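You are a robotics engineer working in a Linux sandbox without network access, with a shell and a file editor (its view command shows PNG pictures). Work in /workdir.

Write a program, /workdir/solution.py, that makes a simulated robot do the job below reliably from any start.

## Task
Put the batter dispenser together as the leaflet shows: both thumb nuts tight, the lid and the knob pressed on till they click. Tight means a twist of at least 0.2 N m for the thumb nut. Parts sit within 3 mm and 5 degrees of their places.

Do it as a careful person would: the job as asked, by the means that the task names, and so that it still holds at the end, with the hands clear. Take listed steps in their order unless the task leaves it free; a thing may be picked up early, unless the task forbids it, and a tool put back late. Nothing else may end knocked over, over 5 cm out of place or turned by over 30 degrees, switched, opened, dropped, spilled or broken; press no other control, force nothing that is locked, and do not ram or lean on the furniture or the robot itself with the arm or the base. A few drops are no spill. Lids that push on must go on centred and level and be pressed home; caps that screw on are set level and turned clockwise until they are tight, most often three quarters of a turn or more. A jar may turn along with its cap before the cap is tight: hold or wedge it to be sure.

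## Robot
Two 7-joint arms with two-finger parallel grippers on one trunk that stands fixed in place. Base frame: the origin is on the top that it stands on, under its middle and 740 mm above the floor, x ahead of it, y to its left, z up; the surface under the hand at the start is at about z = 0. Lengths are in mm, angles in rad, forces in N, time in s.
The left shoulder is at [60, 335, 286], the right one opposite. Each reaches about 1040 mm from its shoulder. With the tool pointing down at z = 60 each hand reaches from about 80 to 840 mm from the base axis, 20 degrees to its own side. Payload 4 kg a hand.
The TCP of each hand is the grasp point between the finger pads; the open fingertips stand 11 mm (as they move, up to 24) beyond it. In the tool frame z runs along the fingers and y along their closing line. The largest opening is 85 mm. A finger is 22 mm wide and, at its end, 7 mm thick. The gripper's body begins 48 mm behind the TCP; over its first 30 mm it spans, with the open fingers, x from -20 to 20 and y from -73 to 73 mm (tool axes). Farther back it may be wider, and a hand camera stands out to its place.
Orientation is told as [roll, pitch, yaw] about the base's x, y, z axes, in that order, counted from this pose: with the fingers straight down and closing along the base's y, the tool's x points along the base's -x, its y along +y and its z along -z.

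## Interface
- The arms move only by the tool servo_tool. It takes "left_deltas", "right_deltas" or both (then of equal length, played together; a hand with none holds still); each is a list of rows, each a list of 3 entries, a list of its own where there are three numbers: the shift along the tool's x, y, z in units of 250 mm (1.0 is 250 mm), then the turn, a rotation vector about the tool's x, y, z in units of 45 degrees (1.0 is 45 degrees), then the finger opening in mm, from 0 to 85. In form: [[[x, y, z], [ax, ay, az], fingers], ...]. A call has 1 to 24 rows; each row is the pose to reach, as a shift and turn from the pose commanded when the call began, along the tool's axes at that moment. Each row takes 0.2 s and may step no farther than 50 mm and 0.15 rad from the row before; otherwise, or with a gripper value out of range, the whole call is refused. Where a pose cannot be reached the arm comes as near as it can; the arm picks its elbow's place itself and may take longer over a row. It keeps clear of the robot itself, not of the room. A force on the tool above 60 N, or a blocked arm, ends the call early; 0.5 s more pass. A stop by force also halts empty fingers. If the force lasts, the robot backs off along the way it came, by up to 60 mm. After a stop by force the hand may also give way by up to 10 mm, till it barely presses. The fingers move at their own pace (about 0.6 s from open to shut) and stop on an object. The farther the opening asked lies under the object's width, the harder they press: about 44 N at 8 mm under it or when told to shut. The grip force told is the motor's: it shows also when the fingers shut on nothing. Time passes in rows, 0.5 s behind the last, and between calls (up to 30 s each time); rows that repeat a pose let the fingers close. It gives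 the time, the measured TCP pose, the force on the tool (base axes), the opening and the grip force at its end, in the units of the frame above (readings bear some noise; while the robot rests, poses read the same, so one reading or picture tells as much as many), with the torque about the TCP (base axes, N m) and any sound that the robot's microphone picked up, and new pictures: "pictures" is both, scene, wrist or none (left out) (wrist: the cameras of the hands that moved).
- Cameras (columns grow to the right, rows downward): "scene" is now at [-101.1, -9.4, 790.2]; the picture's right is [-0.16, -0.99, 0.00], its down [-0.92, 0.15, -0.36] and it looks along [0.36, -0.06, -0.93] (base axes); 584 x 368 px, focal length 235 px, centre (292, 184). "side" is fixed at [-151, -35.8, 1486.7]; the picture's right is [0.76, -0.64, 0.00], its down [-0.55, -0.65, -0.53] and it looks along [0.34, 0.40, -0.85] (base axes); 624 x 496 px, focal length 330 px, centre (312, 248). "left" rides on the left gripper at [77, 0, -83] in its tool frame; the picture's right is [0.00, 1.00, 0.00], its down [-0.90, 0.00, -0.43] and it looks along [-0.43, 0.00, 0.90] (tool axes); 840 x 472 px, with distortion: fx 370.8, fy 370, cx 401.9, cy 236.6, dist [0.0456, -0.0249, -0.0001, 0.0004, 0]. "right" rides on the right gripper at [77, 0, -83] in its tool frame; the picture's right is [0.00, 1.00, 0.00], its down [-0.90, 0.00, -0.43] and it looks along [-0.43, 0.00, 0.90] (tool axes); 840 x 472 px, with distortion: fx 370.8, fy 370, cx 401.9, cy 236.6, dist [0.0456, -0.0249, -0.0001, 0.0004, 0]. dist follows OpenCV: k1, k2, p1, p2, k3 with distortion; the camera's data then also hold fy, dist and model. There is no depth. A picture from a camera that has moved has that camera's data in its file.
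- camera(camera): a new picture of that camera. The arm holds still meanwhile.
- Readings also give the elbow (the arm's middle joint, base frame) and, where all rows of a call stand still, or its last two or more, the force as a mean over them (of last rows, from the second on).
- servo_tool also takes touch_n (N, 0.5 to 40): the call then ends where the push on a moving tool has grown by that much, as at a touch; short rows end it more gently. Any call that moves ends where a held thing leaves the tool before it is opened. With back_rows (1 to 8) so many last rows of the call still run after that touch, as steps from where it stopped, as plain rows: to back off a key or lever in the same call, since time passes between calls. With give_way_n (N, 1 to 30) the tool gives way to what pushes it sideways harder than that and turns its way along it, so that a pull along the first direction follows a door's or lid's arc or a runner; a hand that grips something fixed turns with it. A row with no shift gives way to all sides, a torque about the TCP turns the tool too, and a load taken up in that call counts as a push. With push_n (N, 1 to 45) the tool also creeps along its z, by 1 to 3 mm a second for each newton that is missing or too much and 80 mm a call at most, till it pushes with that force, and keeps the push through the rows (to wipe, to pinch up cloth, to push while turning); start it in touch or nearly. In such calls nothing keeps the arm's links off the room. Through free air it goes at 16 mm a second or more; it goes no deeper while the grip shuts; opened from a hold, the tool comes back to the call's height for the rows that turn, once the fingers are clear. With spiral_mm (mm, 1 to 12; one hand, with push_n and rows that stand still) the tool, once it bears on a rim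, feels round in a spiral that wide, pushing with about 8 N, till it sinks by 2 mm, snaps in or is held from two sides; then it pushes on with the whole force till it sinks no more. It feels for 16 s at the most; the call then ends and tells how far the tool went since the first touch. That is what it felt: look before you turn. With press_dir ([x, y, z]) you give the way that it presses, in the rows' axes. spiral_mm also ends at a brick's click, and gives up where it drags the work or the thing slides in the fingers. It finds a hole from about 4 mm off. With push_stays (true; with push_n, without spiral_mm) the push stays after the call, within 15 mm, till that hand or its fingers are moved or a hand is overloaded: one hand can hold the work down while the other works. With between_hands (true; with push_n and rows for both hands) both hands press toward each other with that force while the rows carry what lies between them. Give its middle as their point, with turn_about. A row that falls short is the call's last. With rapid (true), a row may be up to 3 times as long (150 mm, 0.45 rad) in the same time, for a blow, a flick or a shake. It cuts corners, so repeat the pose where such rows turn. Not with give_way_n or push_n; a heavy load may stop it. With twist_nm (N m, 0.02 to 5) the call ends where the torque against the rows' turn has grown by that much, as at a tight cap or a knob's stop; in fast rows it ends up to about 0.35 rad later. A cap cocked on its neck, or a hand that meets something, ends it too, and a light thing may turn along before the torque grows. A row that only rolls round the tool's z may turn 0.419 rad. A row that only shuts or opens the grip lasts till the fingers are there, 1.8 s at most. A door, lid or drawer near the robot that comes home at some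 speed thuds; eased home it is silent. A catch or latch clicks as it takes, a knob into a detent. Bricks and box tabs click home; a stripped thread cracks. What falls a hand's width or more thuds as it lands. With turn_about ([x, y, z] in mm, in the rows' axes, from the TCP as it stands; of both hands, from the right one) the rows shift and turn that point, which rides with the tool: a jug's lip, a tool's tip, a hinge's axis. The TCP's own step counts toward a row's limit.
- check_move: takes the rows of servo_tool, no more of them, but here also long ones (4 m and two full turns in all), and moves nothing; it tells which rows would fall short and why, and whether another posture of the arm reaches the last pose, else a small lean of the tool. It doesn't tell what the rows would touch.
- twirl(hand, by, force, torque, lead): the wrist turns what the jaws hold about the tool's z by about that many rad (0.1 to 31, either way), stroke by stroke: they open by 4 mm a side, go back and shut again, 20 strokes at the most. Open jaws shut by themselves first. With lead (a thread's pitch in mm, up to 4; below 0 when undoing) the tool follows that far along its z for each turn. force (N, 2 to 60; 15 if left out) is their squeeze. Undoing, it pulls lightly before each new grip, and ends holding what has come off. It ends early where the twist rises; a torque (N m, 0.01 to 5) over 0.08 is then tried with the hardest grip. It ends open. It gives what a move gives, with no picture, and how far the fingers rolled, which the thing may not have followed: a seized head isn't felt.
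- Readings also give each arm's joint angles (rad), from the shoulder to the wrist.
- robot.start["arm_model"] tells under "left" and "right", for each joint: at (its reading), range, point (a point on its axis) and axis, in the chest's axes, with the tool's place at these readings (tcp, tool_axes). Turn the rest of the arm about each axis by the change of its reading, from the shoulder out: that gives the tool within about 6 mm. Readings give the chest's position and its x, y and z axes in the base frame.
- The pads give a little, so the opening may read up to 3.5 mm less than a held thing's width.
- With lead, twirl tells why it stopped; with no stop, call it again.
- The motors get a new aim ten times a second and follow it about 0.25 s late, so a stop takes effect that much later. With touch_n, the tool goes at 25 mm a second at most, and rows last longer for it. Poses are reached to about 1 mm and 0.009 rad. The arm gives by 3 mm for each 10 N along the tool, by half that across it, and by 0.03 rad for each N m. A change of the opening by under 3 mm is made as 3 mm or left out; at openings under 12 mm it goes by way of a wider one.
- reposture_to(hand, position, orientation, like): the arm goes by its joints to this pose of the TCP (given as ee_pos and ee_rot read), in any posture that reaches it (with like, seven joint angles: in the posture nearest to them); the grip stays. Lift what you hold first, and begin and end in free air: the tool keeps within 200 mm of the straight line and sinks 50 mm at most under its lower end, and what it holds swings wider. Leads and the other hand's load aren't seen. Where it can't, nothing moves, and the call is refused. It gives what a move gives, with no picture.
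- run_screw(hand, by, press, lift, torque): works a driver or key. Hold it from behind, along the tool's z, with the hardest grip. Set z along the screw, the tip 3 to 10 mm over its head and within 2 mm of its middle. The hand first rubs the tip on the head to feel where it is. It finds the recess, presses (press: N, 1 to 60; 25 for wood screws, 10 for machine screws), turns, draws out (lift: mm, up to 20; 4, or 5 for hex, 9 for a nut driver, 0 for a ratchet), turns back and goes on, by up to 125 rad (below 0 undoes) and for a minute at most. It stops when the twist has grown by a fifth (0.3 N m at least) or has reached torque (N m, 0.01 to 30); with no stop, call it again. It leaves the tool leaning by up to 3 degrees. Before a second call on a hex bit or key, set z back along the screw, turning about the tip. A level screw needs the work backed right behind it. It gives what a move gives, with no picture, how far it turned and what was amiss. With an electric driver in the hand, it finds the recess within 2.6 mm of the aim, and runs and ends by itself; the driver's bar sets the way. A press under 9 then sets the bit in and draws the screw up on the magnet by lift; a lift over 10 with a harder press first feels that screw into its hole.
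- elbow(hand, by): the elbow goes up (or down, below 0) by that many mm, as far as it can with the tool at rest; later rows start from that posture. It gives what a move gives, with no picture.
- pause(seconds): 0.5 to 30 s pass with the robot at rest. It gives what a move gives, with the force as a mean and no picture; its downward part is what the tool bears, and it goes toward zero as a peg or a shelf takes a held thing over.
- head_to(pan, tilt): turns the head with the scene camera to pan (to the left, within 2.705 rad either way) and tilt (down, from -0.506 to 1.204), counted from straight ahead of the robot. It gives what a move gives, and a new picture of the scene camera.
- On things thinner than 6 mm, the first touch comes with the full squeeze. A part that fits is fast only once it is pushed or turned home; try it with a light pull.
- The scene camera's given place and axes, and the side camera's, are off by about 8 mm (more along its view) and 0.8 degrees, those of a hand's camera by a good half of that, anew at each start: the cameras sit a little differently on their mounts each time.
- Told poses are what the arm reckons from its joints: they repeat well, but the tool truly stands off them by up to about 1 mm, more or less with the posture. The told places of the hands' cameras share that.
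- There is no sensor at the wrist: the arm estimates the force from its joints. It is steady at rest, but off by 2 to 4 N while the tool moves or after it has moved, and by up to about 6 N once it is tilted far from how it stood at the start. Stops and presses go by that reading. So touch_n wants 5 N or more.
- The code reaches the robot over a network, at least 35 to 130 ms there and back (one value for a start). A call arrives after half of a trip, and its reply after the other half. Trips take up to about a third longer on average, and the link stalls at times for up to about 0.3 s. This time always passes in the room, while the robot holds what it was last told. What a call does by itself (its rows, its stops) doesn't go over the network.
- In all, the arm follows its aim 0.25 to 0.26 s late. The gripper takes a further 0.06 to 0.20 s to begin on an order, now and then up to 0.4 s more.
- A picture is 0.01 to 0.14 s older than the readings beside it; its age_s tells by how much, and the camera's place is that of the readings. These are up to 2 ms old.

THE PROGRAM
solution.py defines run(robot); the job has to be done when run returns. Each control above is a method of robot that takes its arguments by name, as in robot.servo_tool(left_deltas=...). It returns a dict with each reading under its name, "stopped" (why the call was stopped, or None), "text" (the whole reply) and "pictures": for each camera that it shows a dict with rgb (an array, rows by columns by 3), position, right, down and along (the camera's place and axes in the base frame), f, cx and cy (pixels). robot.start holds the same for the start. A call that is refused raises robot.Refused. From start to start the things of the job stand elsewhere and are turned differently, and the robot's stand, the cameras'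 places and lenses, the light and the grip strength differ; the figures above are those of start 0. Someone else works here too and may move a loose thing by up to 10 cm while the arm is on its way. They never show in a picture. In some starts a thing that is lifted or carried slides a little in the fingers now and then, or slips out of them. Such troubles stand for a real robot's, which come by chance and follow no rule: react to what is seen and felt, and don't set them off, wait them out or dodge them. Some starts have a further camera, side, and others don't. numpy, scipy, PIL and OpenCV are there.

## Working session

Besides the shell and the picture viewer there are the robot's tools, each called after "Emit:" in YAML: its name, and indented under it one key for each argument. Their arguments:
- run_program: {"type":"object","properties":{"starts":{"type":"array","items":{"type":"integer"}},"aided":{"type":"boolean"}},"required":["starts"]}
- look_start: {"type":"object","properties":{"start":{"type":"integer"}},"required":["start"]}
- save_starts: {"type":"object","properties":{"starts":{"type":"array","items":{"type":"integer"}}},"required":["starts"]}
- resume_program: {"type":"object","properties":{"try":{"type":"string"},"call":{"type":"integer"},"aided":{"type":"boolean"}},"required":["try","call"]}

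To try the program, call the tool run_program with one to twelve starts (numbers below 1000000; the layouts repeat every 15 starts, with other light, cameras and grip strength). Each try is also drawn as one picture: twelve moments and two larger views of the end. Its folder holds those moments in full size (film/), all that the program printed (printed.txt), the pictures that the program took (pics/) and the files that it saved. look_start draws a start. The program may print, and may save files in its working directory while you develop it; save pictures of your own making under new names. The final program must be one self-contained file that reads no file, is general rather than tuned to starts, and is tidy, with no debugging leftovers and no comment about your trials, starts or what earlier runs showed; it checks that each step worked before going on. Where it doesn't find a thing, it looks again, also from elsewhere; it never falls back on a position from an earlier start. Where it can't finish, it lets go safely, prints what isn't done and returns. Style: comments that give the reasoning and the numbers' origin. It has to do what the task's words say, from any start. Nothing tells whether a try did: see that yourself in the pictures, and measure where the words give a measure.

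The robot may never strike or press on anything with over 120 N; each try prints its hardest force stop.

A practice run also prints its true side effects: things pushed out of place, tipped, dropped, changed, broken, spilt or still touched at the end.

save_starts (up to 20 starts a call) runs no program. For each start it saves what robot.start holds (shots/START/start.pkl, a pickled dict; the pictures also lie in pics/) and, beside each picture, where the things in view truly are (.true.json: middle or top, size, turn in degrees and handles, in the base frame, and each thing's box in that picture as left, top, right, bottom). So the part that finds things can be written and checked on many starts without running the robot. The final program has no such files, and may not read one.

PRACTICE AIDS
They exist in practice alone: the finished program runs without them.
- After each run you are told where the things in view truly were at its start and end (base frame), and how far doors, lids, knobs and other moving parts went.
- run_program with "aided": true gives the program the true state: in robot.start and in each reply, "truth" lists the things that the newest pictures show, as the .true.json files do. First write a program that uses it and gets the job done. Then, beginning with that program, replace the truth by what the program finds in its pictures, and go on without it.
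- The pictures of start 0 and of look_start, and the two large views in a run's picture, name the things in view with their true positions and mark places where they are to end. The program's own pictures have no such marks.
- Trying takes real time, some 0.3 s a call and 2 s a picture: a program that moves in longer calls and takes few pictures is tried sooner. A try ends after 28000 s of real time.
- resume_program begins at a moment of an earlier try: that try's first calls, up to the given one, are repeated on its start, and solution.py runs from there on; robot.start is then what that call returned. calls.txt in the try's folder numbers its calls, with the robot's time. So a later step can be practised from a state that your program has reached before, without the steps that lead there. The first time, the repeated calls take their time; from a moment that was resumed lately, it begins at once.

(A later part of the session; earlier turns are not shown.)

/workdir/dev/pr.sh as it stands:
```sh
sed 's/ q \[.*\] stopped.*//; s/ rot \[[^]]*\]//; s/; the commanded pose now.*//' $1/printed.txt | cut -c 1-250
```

View /workdir/pics/m.png

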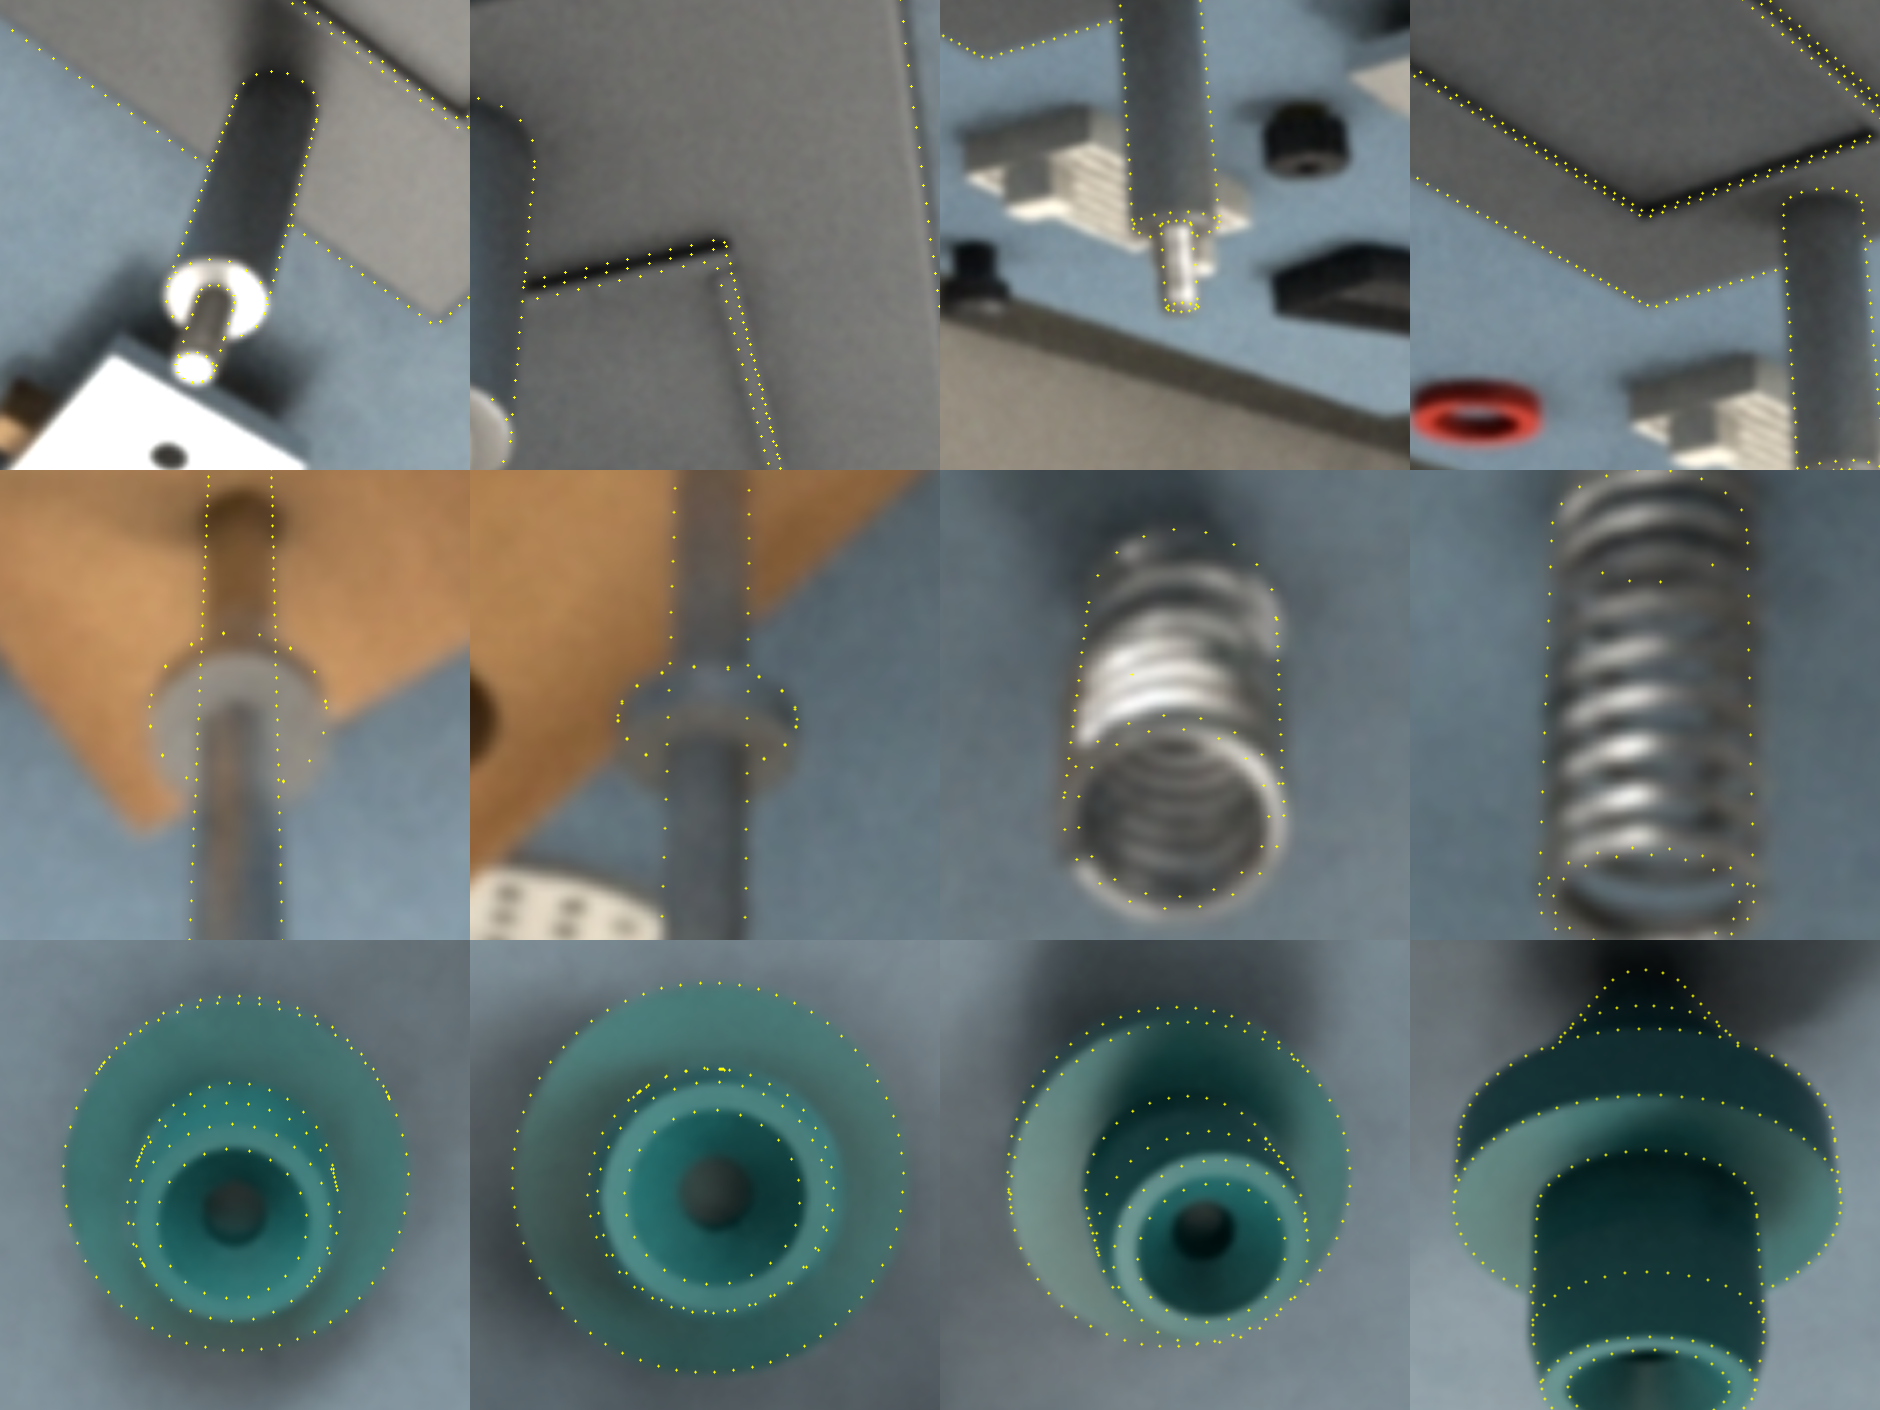

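```bash
cd /workdir; sed -n 14,40p dev/exp2.py | cut -c1-260; for r in 006 007; do bash dev/pr.sh runs/${r}_start0 | grep -iE -A1 "twirl|rolled|twist" | cut -c1-220 | head -24; done; grep -iE "^twirl" runs/007_start0/printed.txt | cut -c1-260
```

```text
def run(robot):
    L=Arm(robot,'left'); Rr=Arm(robot,'right'); rad=np.radians
    c=np.array([369,147.]); a=rad(42); u=np.array([np.cos(a),np.sin(a)])
    L.grip(40); L.move(L.p+[0,0,60])
    pick(L,(534,59),5+24,2.8,40,0); place(L,c-u*82,29+85+6,2.6,36,'thumb nut',release=False)
    for i in range(4):
        d=robot.twirl(hand='left',by=31.0,force=15,torque=0.3,lead=1.25); L.sync(d); L.notes(d); L.show('twirl'); L.gap=L.width; print([t for t in d.get('truth',[]) if 'nut' in t['name']])
        if d['stopped']: break
    L.grip(40); L.move(L.p+[0,0,80]); L.snap('nut')
    jump(L,[600,350,250],down(3.0))
    jump(Rr,[230,200,250],down(-1.8))
    for yaw,el in ((-1.8,25),(-.3,5),(2.6,25),(1.8,55)):
        p,R=view([230,303,30],yaw,rad(el),190); jump(Rr,p+[0,0,60],R); Rr.move(p,R,hold=2); Rr.snap('nozzle'); Rr.move(p+[0,0,60])
    pick(Rr,(230,303),42+24,-1.8,45,0,h=220); place(Rr,c,66+86-28,-1.8,40,'nozzle',h=220)
    jump(Rr,[200,-500,300],down(-3.0))
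    pick(L,(603,124),1.5+tip(42),a+np.pi/2,56,40); L.grip(0); L.show('hard'); L.snap('held'); place(L,c,24.3+94,a+np.pi/2,52,'seal ring',over=40)
    savelog()
   NOTE fingers rolled: 12.008
   NOTE strokes: 5
twirl t 140.0 pos [431.6, 201.4, 119.7] F [-1.4, 2.7, 1.7] M [-0.31, -0.3, 0.04] gap 38.1 grip 0.1
[{'name': 'thumb nut', 'centre': [430.0, 201.0, 100.0], 'size': [26.0, 26.0, 18.0], 'yaw': 98.0, 'tilt': 0, 'foot_top_z': [91.0, 109.0]}, {'name': 'thumb nut', 'centre': [534.0, 59.0, 9.0], 'size': [26.0, 26.0, 18.0], 'y
   NOTE fingers rolled: 12.008
   NOTE strokes: 5
twirl t 197.6 pos [430.8, 201.6, 117.6] F [-2.3, -1.1, 1.7] M [0.08, -0.27, 0.13] gap 36.1 grip 0.0
[{'name': 'thumb nut', 'centre': [430.0, 201.0, 98.0], 'size': [26.0, 26.0, 18.0], 'yaw': 129.0, 'tilt': 0, 'foot_top_z': [89.0, 107.0]}, {'name': 'thumb nut', 'centre': [534.0, 59.0, 9.0], 'size': [26.0, 26.0, 18.0], 'y
   NOTE fingers rolled: 12.008
   NOTE strokes: 5
twirl t 255.4 pos [430.4, 201.9, 114.9] F [-2.2, 1.5, 0.9] M [-0.18, -0.43, 0.14] gap 36.1 grip 0.1
[{'name': 'thumb nut', 'centre': [430.0, 201.0, 95.0], 'size': [26.0, 26.0, 18.0], 'yaw': 161.0, 'tilt': 0, 'foot_top_z': [86.0, 104.0]}, {'name': 'thumb nut', 'centre': [534.0, 59.0, 9.0], 'size': [26.0, 26.0, 18.0], 'y
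   NOTE fingers rolled: 1.257
   NOTE strokes: 3
   NOTE stopped: the twist at the wrist rose to the torque asked for
twirl t 269.9 pos [430.4, 202.1, 114.4] F [-1.4, 1.2, 2.3] M [-0.18, -0.15, 0.05] gap 36.1 grip 0.0
[{'name': 'thumb nut', 'centre': [430.0, 201.0, 95.0], 'size': [26.0, 26.0, 18.0], 'yaw': 54.0, 'tilt': 0, 'foot_top_z': [86.0, 104.0]}, {'name': 'thumb nut', 'centre': [534.0, 59.0, 9.0], 'size': [26.0, 26.0, 18.0], 'ya
--
   NOTE fingers rolled: 0.0
   NOTE strokes: 0
--
twirl t 285.2 pos [455.9, 154.5, 215.8] F [-0.3, 0.0, 0.4] M [0.15, -0.04, 0.07] gap 0.0 grip 34.2
[{'name': 'thumb nut', 'centre': [430.0, 201.0, 95.0], 'size': [26.0, 26.0, 18.0], 'yaw': 54.0, 'tilt': 0, 'foot_top_z': [86.0, 104.0]}, {'name': 'thumb nut', 'centre': [534.0, 59.0, 9.0], 'size': [26.0, 26.0, 18.0], 'ya
   NOTE fingers rolled: 16.755
   NOTE strokes: 6
twirl t 360.9 pos [308.1, 92.1, 118.6] F [-0.4, -0.1, 2.2] M [0.07, -0.12, 0.19] gap 38.1 grip 0.0
[{'name': 'thumb nut', 'centre': [430.0, 201.0, 95.0], 'size': [26.0, 26.0, 18.0], 'yaw': 54.0, 'tilt': 0, 'foot_top_z': [86.0, 104.0]}, {'name': 'thumb nut', 'centre': [308.0, 92.0, 99.0], 'size': [26.0, 26.0, 18.0], 'y
   NOTE fingers rolled: 12.566
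   NOTE strokes: 5
twirl t 420.4 pos [308.3, 92.7, 116.7] F [-0.2, -0.5, 0.5] M [0.05, -0.16, 0.13] gap 36.1 grip 0.0
[{'name': 'thumb nut', 'centre': [430.0, 201.0, 95.0], 'size': [26.0, 26.0, 18.0], 'yaw': 54.0, 'tilt': 0, 'foot_top_z': [86.0, 104.0]}, {'name': 'thumb nut', 'centre': [308.0, 92.0, 97.0], 'size': [26.0, 26.0, 18.0], 'y
   NOTE fingers rolled: 8.988
   NOTE strokes: 5
   NOTE stopped: the twist at the wrist rose to the torque asked for
twirl t 474.8 pos [308.3, 92.3, 115.3] F [-0.3, 1.8, 0.8] M [-0.26, -0.13, 0.06] gap 36.1 grip 0.0
[{'name': 'thumb nut', 'centre': [430.0, 201.0, 95.0], 'size': [26.0, 26.0, 18.0], 'yaw': 55.0, 'tilt': 0, 'foot_top_z': [86.0, 104.0]}, {'name': 'thumb nut', 'centre': [308.0, 92.0, 95.0], 'size': [26.0, 26.0, 18.0], 'y
twirl t 360.9 pos [308.1, 92.1, 118.6] rot [0.01, 0.012, -1.59] F [-0.4, -0.1, 2.2] M [0.07, -0.12, 0.19] gap 38.1 grip 0.0 q [-0.058, 0.799, -1.307, 2.089, 0.942, 1.051, 2.983] stopped None
twirl t 420.4 pos [308.3, 92.7, 116.7] rot [0.009, 0.01, -1.586] F [-0.2, -0.5, 0.5] M [0.05, -0.16, 0.13] gap 36.1 grip 0.0 q [-0.066, 0.831, -1.337, 2.093, 0.972, 1.079, 2.951] stopped None
twirl t 474.8 pos [308.3, 92.3, 115.3] rot [0.007, -0.004, -0.251] F [-0.3, 1.8, 0.8] M [-0.26, -0.13, 0.06] gap 36.1 grip 0.0 q [0.058, 0.609, -1.009, 2.098, 0.724, 0.834, 1.883] stopped the twist at the wrist rose to the torque asked for
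```

```bash
cd /workdir && ls -la . src dev runs | head -100 && wc -l src/* dev/*
```

```text
.:
total 44
drwxr-xr-x  8 agent agent  4096 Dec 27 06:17 .
drwxr-xr-x 22 root  root   4096 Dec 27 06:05 ..
drwxr-xr-x  2 agent agent  4096 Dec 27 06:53 dev
drwxr-xr-x  2 agent agent  4096 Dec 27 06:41 pics
drwxr-xr-x 12 agent agent  4096 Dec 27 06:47 runs
drwxr-xr-x 17 agent agent  4096 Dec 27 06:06 shots
-rw-r--r--  1 agent agent 10161 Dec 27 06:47 solution.py
drwxr-xr-x  2 agent agent  4096 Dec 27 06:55 src
drwxr-xr-x  3 agent agent  4096 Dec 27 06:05 start0

dev:
total 68
drwxr-xr-x 2 agent agent 4096 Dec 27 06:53 .
drwxr-xr-x 8 agent agent 4096 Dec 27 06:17 ..
-rw-r--r-- 1 agent agent 3901 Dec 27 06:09 base0.py
-rw-r--r-- 1 agent agent 4674 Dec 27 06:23 base1.py
-rw-r--r-- 1 agent agent  560 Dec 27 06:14 crop.py
-rw-r--r-- 1 agent agent 2069 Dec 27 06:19 exp1.py
-rw-r--r-- 1 agent agent 2090 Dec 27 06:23 exp2.py
-rw-r--r-- 1 agent agent 2420 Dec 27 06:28 exp3.py
-rw-r--r-- 1 agent agent 2388 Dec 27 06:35 exp4.py
-rw-r--r-- 1 agent agent 3881 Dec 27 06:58 lib.py
-rw-r--r-- 1 agent agent 4894 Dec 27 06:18 meas.py
-rw-r--r-- 1 agent agent  623 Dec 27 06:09 mont.py
-rw-r--r-- 1 agent agent  112 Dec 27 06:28 pr.sh
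-rw-r--r-- 1 agent agent 1224 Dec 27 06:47 rec.py
-rw-r--r-- 1 agent agent 1077 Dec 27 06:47 survey.py

runs:
total 48
drwxr-xr-x 12 agent agent 4096 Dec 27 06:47 .
drwxr-xr-x  8 agent agent 4096 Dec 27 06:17 ..
drwxr-xr-x  4 agent agent 4096 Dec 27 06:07 002_start0
drwxr-xr-x  4 agent agent 4096 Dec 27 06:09 003_start0
drwxr-xr-x  4 agent agent 4096 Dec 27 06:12 004_start0
drwxr-xr-x  4 agent agent 4096 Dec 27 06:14 005_start0
drwxr-xr-x  4 agent agent 4096 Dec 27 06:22 006_start0
drwxr-xr-x  4 agent agent 4096 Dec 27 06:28 007_start0
drwxr-xr-x  4 agent agent 4096 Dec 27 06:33 008_start0
drwxr-xr-x  4 agent agent 4096 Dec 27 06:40 009_start0
drwxr-xr-x  4 agent agent 4096 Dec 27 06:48 010_start0
drwxr-xr-x  4 agent agent 4096 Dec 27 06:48 010_start10

src:
total 56
drwxr-xr-x 2 agent agent 4096 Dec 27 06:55 .
drwxr-xr-x 8 agent agent 4096 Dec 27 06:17 ..
-rw-r--r-- 1 agent agent 2571 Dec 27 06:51 00_head.py
-rw-r--r-- 1 agent agent 4509 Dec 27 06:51 10_solids.py
-rw-r--r-- 1 agent agent 3544 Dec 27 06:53 15_shapes.py
-rw-r--r-- 1 agent agent 5484 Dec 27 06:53 20_arm.py
-rw-r--r-- 1 agent agent 5959 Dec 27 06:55 30_view.py
-rw-r--r-- 1 agent agent 7335 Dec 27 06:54 35_fit.py
-rw-r--r-- 1 agent agent 4177 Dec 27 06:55 40_find.py
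   97 src/00_head.py
   98 src/10_solids.py
   68 src/15_shapes.py
  116 src/20_arm.py
  116 src/30_view.py
  147 src/35_fit.py
   80 src/40_find.py
   78 dev/base0.py
   81 dev/base1.py
   13 dev/crop.py
   29 dev/exp1.py
   31 dev/exp2.py
   36 dev/exp3.py
   40 dev/exp4.py
   64 dev/lib.py
   86 dev/meas.py
   11 dev/mont.py
    1 dev/pr.sh
   25 dev/rec.py
   21 dev/survey.py
 1238 total
```

```bash
cd /workdir && cat src/00_head.py src/10_solids.py src/15_shapes.py
```

```text
import cv2
import numpy as np
from scipy.spatial.transform import Rotation

UP = np.array([0.0, 0.0, 1.0])


# ---------------------------------------------------------------- poses

def wrap(angle, period=2 * np.pi):
    """The angle brought into half a period either side of zero."""
    return (angle + period / 2) % period - period / 2


def turn(rotvec):
    return Rotation.from_rotvec(rotvec).as_matrix()


def rotvec_of(matrix):
    return Rotation.from_matrix(matrix).as_rotvec()


def about_y(angle):
    c, s = np.cos(angle), np.sin(angle)
    return np.array([[c, 0, s], [0, 1, 0], [-s, 0, c]])


def about_z(angle):
    c, s = np.cos(angle), np.sin(angle)
    return np.array([[c, -s, 0], [s, c, 0], [0, 0, 1]])


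def unit(vectors):
    return vectors / (np.linalg.norm(vectors, axis=-1, keepdims=True) + 1e-12)


def heading(vector):
    return float(np.arctan2(vector[1], vector[0]))


def level(angle):
    """The level unit vector with this heading."""
    return np.array([np.cos(angle), np.sin(angle), 0.0])


def apart(a, b):
    """The distance of two poses as seen from above."""
    return float(np.hypot(*(a.p - b.p)[:2]))


class Pose:
    """A place p and axes R (as columns) in some frame."""

    def __init__(self, p=(0, 0, 0), R=np.eye(3)):
        self.p, self.R = np.array(p, float), np.array(R, float)

    def __mul__(self, other):
        return Pose(self.R @ other.p + self.p, self.R @ other.R)

    def inverse(self):
        return Pose(-self.R.T @ self.p, self.R.T)

    def outer(self, points):
        return np.asarray(points) @ self.R.T + self.p

    def inner(self, points):
        return (np.asarray(points) - self.p) @ self.R

    def shifted(self, shift):
        return Pose(self.p + shift, self.R)

    def raised(self, height):
        return self.shifted(UP * height)

    def turned(self, rotvec, about=None):
        about = self.p if about is None else about
        return Pose(turn(rotvec) @ (self.p - about) + about, turn(rotvec) @ self.R)

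    @property
    def yaw(self):
        """Heading of the x axis, read off y so that it also holds for a tool that leans."""
        return heading(self.R[:, 1]) - np.pi / 2

    @property
    def tilt(self):
        return float(np.arccos(np.clip(self.R[2, 2], -1, 1)))


def at(x=0.0, y=0.0, z=0.0, yaw=0.0):
    return Pose((x, y, z), about_z(yaw))


def toward(start, end):
    """The pose at start whose z axis points at end."""
    axis = unit(np.subtract(end, start))
    across = np.cross(UP, axis)
    return Pose(start, turn(unit(across) * np.arccos(axis[2])))


# ---------------------------------------------------------------- shapes

def box_distance(*excess):
    """Signed distance from a box, given how far a point lies beyond each pair of faces."""
    outside = np.sqrt(sum(np.maximum(e, 0) ** 2 for e in excess))
    return outside + np.minimum(np.maximum.reduce(excess), 0)


def line_samples(a, b, spacing):
    """Points along a line, each with the line's direction."""
    count = max(1, int(np.linalg.norm(b - a) / spacing))
    shares = (np.arange(count)[:, None] + 0.5) / count
    return np.hstack([a + shares * (b - a), np.tile(unit(b - a), (count, 1))])


def circle_samples(radius, z, spacing):
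    angle = np.linspace(0, 2 * np.pi, max(12, int(2 * np.pi * radius / spacing)), endpoint=False)
    c, s, zero = np.cos(angle), np.sin(angle), np.zeros_like(angle)
    return np.c_[radius * c, radius * s, z + zero, -s, c, zero]


class Round:
    """A cylinder or cone along z. radius and bore are one number or a (bottom, top) pair."""

    def __init__(self, radius, z0, z1, bore=0.0, place=Pose()):
        self.radius, self.bore = np.broadcast_to(radius, 2), np.broadcast_to(bore, 2)
        self.z, self.place = (z0, z1), place

    def distance(self, points):
        x, y, z = np.moveaxis(points, -1, 0)
        rho = np.hypot(x, y)
        radial = rho - np.interp(z, self.z, self.radius)
        if self.bore.any():
            radial = np.maximum(radial, np.interp(z, self.z, self.bore) - rho)
        return box_distance(radial, np.maximum(self.z[0] - z, z - self.z[1]))

    def edges(self, eye, spacing):
        found = [circle_samples(r, z, spacing)
                 for radii in (self.radius, self.bore) for r, z in zip(radii, self.z) if r > 0]
        # The outline of the mantle lies where the line of sight grazes it.
        slope = (self.radius[1] - self.radius[0]) / (self.z[1] - self.z[0])
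        graze = (self.radius[0] + slope * (eye[2] - self.z[0])) / (np.hypot(*eye[:2]) + 1e-6)
        for side in (-1, 1) if abs(graze) < 1 else ():
            out = level(heading(eye) + side * np.arccos(graze))
            ends = [out * r + UP * z for r, z in zip(self.radius, self.z)]
            found.append(line_samples(*ends, spacing))
        return found

    def corners(self):
        return np.vstack([circle_samples(r, z, 8)[:, :3] for r, z in zip(self.radius, self.z)])


class Box:
    """A box about the z axis; with a wall it is a frame, open above and below."""

    def __init__(self, length, width, z0, z1, wall=0.0, place=Pose()):
        self.half, self.middle = np.array([length, width, z1 - z0]) / 2, UP * (z0 + z1) / 2
        self.wall, self.place = wall, place

    def distance(self, points):
        x, y, z = np.moveaxis(np.abs(points - self.middle) - self.half, -1, 0)
        if self.wall:
            return np.maximum(box_distance(x, y, z), -np.maximum(x, y) - self.wall)
        return box_distance(x, y, z)

    def edges(self, eye, spacing):
        top, foot = np.split(self.corners(), 2)
        loops = [top, foot]
        if self.wall:
            loops.append(top - np.sign(top) * (self.wall, self.wall, 0))
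        found = [line_samples(loop[i - 1], loop[i], spacing) for loop in loops for i in range(4)]
        return found + [line_samples(a, b, spacing) for a, b in zip(foot, top)]

    def corners(self):
        signs = [(x, y, z) for z in (1, -1) for x, y in ((1, 1), (-1, 1), (-1, -1), (1, -1))]
        return self.middle + signs * self.half


class Shape:
    """The solids that make up one thing, and holes (radius, place) of which the rim counts."""

    def __init__(self, *solids, holes=()):
        self.solids, self.holes = solids, holes
        self.corners = np.vstack([solid.place.outer(solid.corners()) for solid in solids])
        self.middle = (self.corners.min(0) + self.corners.max(0)) / 2
        self.radius = np.linalg.norm(self.corners - self.middle, axis=1).max()

    def distance(self, points):
        return np.minimum.reduce([s.distance(s.place.inner(points)) for s in self.solids])

    def edges(self, eye, spacing):
        """Points on the edges seen from eye, hidden or not, and the edges' directions."""
        found = [(s.place, np.vstack(s.edges(s.place.inner(eye), spacing))) for s in self.solids]
        found += [(place, circle_samples(radius, 0, spacing)) for radius, place in self.holes]
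        return (np.vstack([place.outer(rows[:, :3]) for place, rows in found]),
                np.vstack([rows[:, 3:] @ place.R.T for place, rows in found]))


# All sizes are in mm, measured by fitting edges in close pictures and by closing the fingers
# on the parts. Each shape stands as it sits in the dispenser, with z = 0 at its bottom.
STUD_X = 82.0
SHAPES = {
    "stand": Shape(
        Box(210, 130, 0, 16), Box(118, 66, 16, 19.5, wall=3),
        *[Round(radius, z0, z1, place=at(x)) for x in (-STUD_X, STUD_X)
          for radius, z0, z1 in ((9, 16, 78), (3.8, 78, 95))]),
    "tray": Shape(Box(109.5, 57.5, 0, 17.8, wall=2.8), Box(106, 54, 0.5, 4)),
    "grid": Shape(Box(100, 48, 0, 13.8),
                  *[Box(13.7, 18.8, 13.8, 28, place=at(x)) for x in (-43, 43)]),
    "bridge": Shape(Box(200, 54, 0, 8),
                    holes=[(16, at(z=8)), (4.2, at(-STUD_X, z=8)), (4.2, at(STUD_X, z=8))]),
    "nut": Shape(Round(12.5, 5.5, 18, bore=3.9), Round(8.1, 0, 5.5, bore=3.9)),
    "nozzle": Shape(Round((8, 15), 0, 14), Round(15, 14, 26), Round(24, 26, 36),
                    Round(14, 36, 56), Round((14, 12.5), 56, 60), holes=[(8, at(z=60))]),
    "ring": Shape(Round(21, 0, 8, bore=14.4)),
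    "hopper": Shape(Round(44.1, 50, 100, bore=39.3),
                    Round((21.1, 44.1), 24.4, 50, bore=(14.8, 35)),
                    Round(21.1, 0, 24.4, bore=14.8)),
    "strainer": Shape(Round(38.75, 0, 4), Round(9.6, 4, 28), holes=[(6.5, at(z=28))]),
    "rod": Shape(Round(3.55, 0, 144), Round(8, 73.3, 76.3)),
    "spring": Shape(Round(7.5, 0, 32, bore=6)),
    "lid": Shape(Round(38.7, 0, 7.2), Round(45.55, 7.2, 11), Round(15, 11, 33),
                 holes=[(3.95, at(z=33))]),
    "knob": Shape(Round(8.75, 0, 16), Round(13.85, 16, 25), Round((13.85, 11), 25, 28)),
    "block": Shape(Box(140, 60, 0, 30), holes=[(19, at(-35, z=30))]),
    "rest": Shape(Box(120, 14, 0, 14), *[Box(14, 72, 0, 14, place=at(x)) for x in (-50, 50)]),
    "leaflet": Shape(Box(420, 4, 0, 305, place=toward((0, -94, 0), (0, 58, 264))),
                     Box(420, 193, 0, 3)),
}

# The robot's own parts that stand on the table: the head's mast and both arms' columns.
TRUNK = Shape(
    Round(50, 0, 85), Box(175, 70, 85, 120, place=at(-15)),
    Round(18, 0, 700, place=toward((0, 0, 100), (-110, 0, 790))),
    *[Round(50, 0, 335, place=at(60, y)) for y in (-330, 330)])


def finger_reach(gap):
    """How far the fingertips stand beyond the TCP: 11 mm open, 24 mm shut, on a 57 mm link."""
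    return min(24.0, np.sqrt(57.05 ** 2 - (gap / 2 - 5) ** 2) - 32)


def finger_shape(gap):
    """Both fingers with their links, in the tool's frame."""
    tip, solids = finger_reach(gap), []

    def link(side, width, thick, *ends):
        start, end = np.array([(0, side * y, z) for y, z in ends])
        return Box(width, thick, 0, np.linalg.norm(end - start), place=toward(start, end))

    for side in (-1, 1):
        pad, knuckle = gap / 2, (gap / 2 + 24, tip - 52)
        solids += [link(side, 22, 7, (pad + 3.5, tip - 37.5), (pad + 3.5, tip)),
                   link(side, 22, 14, (pad + 7, tip - 50), (pad + 7, tip - 19)),
                   link(side, 27, 15, (knuckle[0] + 4, tip - 56), (pad + 8, tip - 33)),
                   link(side, 39, 12, (13, -77), (pad + 9, tip - 42)),
                   link(side, 27, 16, (56 + gap / 12, -66 - gap / 4), knuckle)]
    return Shape(*solids)


# The rest of the hand up to the wrist, in the tool's frame: palm, flange, camera and fittings.
HAND_BODY = Shape(
    Box(60, 90, -100, -62), Round(47, -340, -95), Box(55, 46, -120, -70, place=at(82)),
    Box(40, 46, -135, -85, place=at(-55)), Box(45, 95, -185, -140, place=at(62)))
```

```bash
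cd /workdir && cat src/20_arm.py src/30_view.py
```

```text
# ---------------------------------------------------------------- one arm

class Trouble(Exception):
    """A step went otherwise than planned; the job looks afresh and tries it again."""


class Slipped(Trouble):
    """The part is no longer between the fingers."""


FINGERS_DOWN = np.diag([-1.0, 1.0, -1.0])

# Link lengths and the shoulder's place, from robot.start["arm_model"] at zero angles.
UPPER_ARM, FOREARM, HAND = 420.8, 314.3, 309.5
SHOULDER = np.array([60.0, 330.0, 285.8])
# Its joint ranges, less about 0.15 rad so that straight moves have room left.
JOINT_LOW = np.array([-2.9, -2.05, -2.9, 0.3, -2.9, -1.9, -2.85])
JOINT_HIGH = np.array([2.9, 2.05, 2.9, 2.4, 2.9, 1.9, 2.85])


def tool_axes(yaw, lean=0.0):
    """Fingers down with the camera facing along yaw; lean swings them to the camera's side."""
    return about_z(yaw) @ about_y(lean) @ FINGERS_DOWN


class Arm:
    """One arm: its last readings, its kinematics and its moves."""

    def __init__(self, robot, side):
        self.robot, self.side = robot, side
        self.mirror = 1 if side == "left" else -1
        self.shoulder = SHOULDER * (1, self.mirror, 1)
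        self.mount = np.zeros(6)  # how far the camera sits off its told place: shift and turn
        self.holds = False
        self.read(robot.start)
        self.asked = min(85.0, self.gap)

    def read(self, reply):
        told = lambda name: np.array(reply[f"{self.side}_{name}"], float)
        axes = Rotation.from_euler("xyz", told("ee_rot")).as_matrix() @ FINGERS_DOWN
        self.tool = Pose(told("ee_pos"), axes)
        self.joints, self.force = told("joint angles"), told("contact_force")
        self.gap, self.squeeze = float(told("finger_gap")), float(told("grip_force"))
        self.text, self.stopped = reply["text"], reply["stopped"]
        if self.holds and "left the tool" in self.text:
            raise Slipped("it left the fingers")
        return reply

    def posture(self, tool):
        """Joint angles for this tool pose with the elbow straight up, or None if out of reach."""
        wrist = tool.p - HAND * tool.R[:, 2] - self.shoulder
        cosine = (wrist @ wrist - UPPER_ARM ** 2 - FOREARM ** 2) / (2 * UPPER_ARM * FOREARM)
        if abs(cosine) > 1:
            return None
        elbow, swing = np.arccos(cosine), heading(wrist)
        lift = (np.arctan2(np.hypot(*wrist[:2]), wrist[2])
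                - np.arctan2(FOREARM * np.sin(elbow), UPPER_ARM + FOREARM * cosine))
        rest = (about_z(swing) @ about_y(lift + elbow)).T @ tool.R @ about_z(np.pi)
        roll = wrap(heading(rest[:, 2]), np.pi)
        rest = about_z(-roll) @ rest
        bend, twist = np.arctan2(rest[0, 2], rest[2, 2]), np.arctan2(rest[1, 0], rest[1, 1])
        m = self.mirror
        joints = np.array([-m * swing, lift, 0, elbow, m * roll, bend, m * twist])
        return joints if ((joints > JOINT_LOW) & (joints < JOINT_HIGH)).all() else None

    def links(self, joints):
        """The elbow, the wrist and the tool's pose at these joint angles."""
        q, m = joints, self.mirror
        axes = about_z(-m * q[0]) @ about_y(q[1])
        elbow = self.shoulder + UPPER_ARM * axes[:, 2]
        axes = axes @ about_z(m * q[2]) @ about_y(q[3])
        wrist = elbow + FOREARM * axes[:, 2]
        axes = axes @ about_z(m * q[4]) @ about_y(q[5]) @ about_z(m * q[6] + np.pi)
        return elbow, wrist, Pose(wrist + HAND * axes[:, 2], axes)

    def swing_to(self, tool):
        """Go by the joints, which keeps the elbow up and the wrist off its stops."""
        angles = Rotation.from_matrix(tool.R @ FINGERS_DOWN).as_euler("xyz")
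        try:
            self.read(self.robot.reposture_to(
                hand=self.side, position=tool.p.tolist(), orientation=angles.tolist(),
                like=self.posture(tool).tolist()))
        except self.robot.Refused as refusal:
            raise Trouble(f"the {self.side} arm finds no way: {refusal}")
        if np.linalg.norm(self.tool.p - tool.p) > 10:
            raise Trouble(f"the {self.side} arm was stopped on its way")

    def play(self, poses, **options):
        """Run through the poses. Rows count from the measured pose, so errors don't add up."""
        back = self.tool.inverse()
        steps = [back * pose for pose in poses]
        rows = [[(step.p / 250).tolist(), (rotvec_of(step.R) / (np.pi / 4)).tolist(), self.asked]
                for step in steps]
        return self.read(self.robot.servo_tool(**{f"{self.side}_deltas": rows}, **options))

    def line_to(self, tool, step=25.0, **options):
        """Go straight, step mm a row. Returns whether nothing stopped the move."""
        while True:
            shift, spin = tool.p - self.tool.p, rotvec_of(tool.R @ self.tool.R.T)
            count = int(max(np.linalg.norm(shift) / step, np.linalg.norm(spin) / 0.1)) + 1
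            shares = np.arange(1, min(count, 24) + 1) / count
            self.play([self.tool.turned(spin * k).shifted(shift * k) for k in shares], **options)
            if "out of reach" in self.text:
                raise Trouble(f"the {self.side} arm fell short")
            if self.stopped or count <= 24:
                return not self.stopped

    def jaws(self, gap):
        self.asked = float(np.clip(gap, 0, 85))
        self.play([self.tool])

    def picture(self):
        """A picture together with readings of the same moment, after a short rest."""
        return self.play([self.tool], pictures="wrist")["pictures"][self.side]


# ---------------------------------------------------------------- pictures

# The hand camera's place and its right, down and along axes in the tool's frame, as told.
CAMERA = Pose((77, 0, -83), np.array([[0, 1, 0], [-0.9031, 0, -0.4294], [-0.4294, 0, 0.9031]]).T)


def ramp(value, low, high):
    """0 at low, 1 at high, in either order."""
    return np.clip((value - low) / (high - low), 0, 1)


def colour_layers(rgb):
    """For each colour class, how well each pixel fits it (0 to 1).

    Colours count against the table's, which is the bluest large area in a picture. That takes
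    out the camera's cast and exposure, and a shadow on the table still reads as table.
    """
    red, green, blue = np.moveaxis(np.log(cv2.GaussianBlur(rgb, (0, 0), 0.9) + 6), -1, 0)
    cool, sky, light = green - red, blue - green, (red + green + blue) / 3
    blueness = (cool + sky)[(cool - sky < 0.25) & (light > 4.0)]
    mode = np.percentile(blueness, 97)
    for _ in range(5):
        mode = np.median(blueness[np.abs(blueness - mode) < 0.07])
    table = (np.abs(cool + sky - mode) < 0.05) & (cool - sky < 0.25) & (light > 4.0)
    cool, sky, light = (layer - np.median(layer[table]) for layer in (cool, sky, light))
    plain = ramp(cool, -0.45, -0.33) * ramp(cool, 0.25, 0.15) * ramp(sky, -0.4, -0.28)
    table = ramp(cool + sky, -0.17, -0.08) * ramp(cool, 0.25, 0.15) * ramp(light, -1.1, -0.8)
    return {
        "table": table,
        "teal": ramp(cool - sky, 0.15, 0.3) * ramp(cool, 0.05, 0.2),
        "red": ramp(cool - sky, -0.25, -0.5) * ramp(cool, -0.4, -0.6),
        "wood": ramp(sky, -0.25, -0.4) * ramp(cool - sky, -0.4, -0.25),
        "black": plain * (1 - table) * ramp(light, -0.15, -0.45),
        "white": plain * (1 - table) * ramp(light, -0.45, -0.1),
        "grey": plain * (1 - table),
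    }


class View:
    """A picture, freed of lens distortion, with the pose of its camera."""

    def __init__(self, picture, arm=None):
        axes = np.array([picture["right"], picture["down"], picture["along"]]).T
        self.told = Pose(picture["position"], Rotation.from_matrix(axes).as_matrix())
        self.lens = np.array([[picture["f"], 0, picture["cx"]],
                              [0, picture.get("fy", picture["f"]), picture["cy"]], [0, 0, 1]])
        self.size = picture["rgb"].shape[1::-1]
        source = cv2.initUndistortRectifyMap(
            self.lens, np.array(picture.get("dist", np.zeros(5)), float), None, self.lens,
            self.size, cv2.CV_32FC1)
        rgb = cv2.remap(picture["rgb"], *source, cv2.INTER_CUBIC,
                        borderMode=cv2.BORDER_REPLICATE).astype(np.float32)
        self.layers = colour_layers(rgb)
        # The root evens out the grain between dark and bright areas.
        self.tone = cv2.GaussianBlur(np.sqrt(rgb + 8), (0, 0), 0.7)
        self.grain = np.median(np.linalg.norm(np.diff(self.tone, axis=1), axis=2))
        free = cv2.remap(np.ones(self.size[::-1], np.uint8), *source, cv2.INTER_NEAREST)
        self.arm, self.mount = arm, arm.mount if arm else np.zeros(6)
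        if arm:
            # The told place of a hand camera is steadiest when taken from the TCP's reading.
            self.tool = Pose(arm.tool.p, self.told.R @ CAMERA.R.T)
            self.told = self.tool * CAMERA
            self.blank(free, finger_shape(arm.gap), self.tool)
        # Till the mount is known, the fingers may show 20 pixels from where they are expected.
        margin = 4 if self.mount.any() or not arm else 20
        self.free = cv2.erode(free, None, iterations=margin).astype(np.float32)
        self.free[:4] = self.free[-4:] = self.free[:, :4] = self.free[:, -4:] = 0
        self.unhidden = self.free.copy()
        self.blank(self.unhidden, TRUNK, Pose())

    def blank(self, mask, shape, pose):
        """Clear the mask where the shape stands in the picture."""
        for solid in shape.solids:
            corners = (pose * solid.place).outer(solid.corners())
            # Lines between the corners stand in for those that lie behind the camera.
            points = np.linspace(corners, np.roll(corners, len(corners) // 2, 0), 12).reshape(-1, 3)
            pixels = self.project(points[self.camera.inner(points)[:, 2] > 10])
            if len(pixels) > 2:
                cv2.fillConvexPoly(mask, cv2.convexHull(pixels.astype(np.int32)), 0)

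    @property
    def camera(self):
        return self.told * Pose(self.mount[:3], turn(self.mount[3:]))

    def project(self, points):
        seen = self.camera.inner(points) @ self.lens.T
        return seen[..., :2] / np.maximum(seen[..., 2:], 1.0)

    def sample(self, image, pixels):
        """The image's values at the pixels, zero outside it."""
        if not pixels.size:
            return np.zeros(pixels.shape[:-1] + image.shape[2:])
        rows = pixels.reshape(len(pixels), -1, 2).astype(np.float32)
        values = cv2.remap(image, rows, None, cv2.INTER_LINEAR)
        return values.reshape(pixels.shape[:-1] + image.shape[2:])

    def shows(self, points, things, anywhere=False):
        """Which points these things don't hide and, unless anywhere, the picture takes in."""
        shown = anywhere | (self.sample(self.free, self.project(points)) > 0.5)
        eye = self.camera.p
        rays = unit(eye - points)
        steps = np.linspace(1, 8, 60)
        for thing in things:
            offset = thing.middle - points
            miss = np.linalg.norm(np.cross(offset, rays), axis=1)
            test = np.flatnonzero(shown & (miss < thing.shape.radius))
            if not len(test):
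                continue
            # Walk along each line of sight; longer steps need a wider berth, or thin walls
            # would be stepped over.
            walk = points[test, None] + rays[test, None] * np.cumsum(steps)[:, None]
            inside = thing.distance(walk) < np.maximum(steps / 2 - 1.5, -0.05)
            shown[test[inside.any(1)]] = False
        return shown
```

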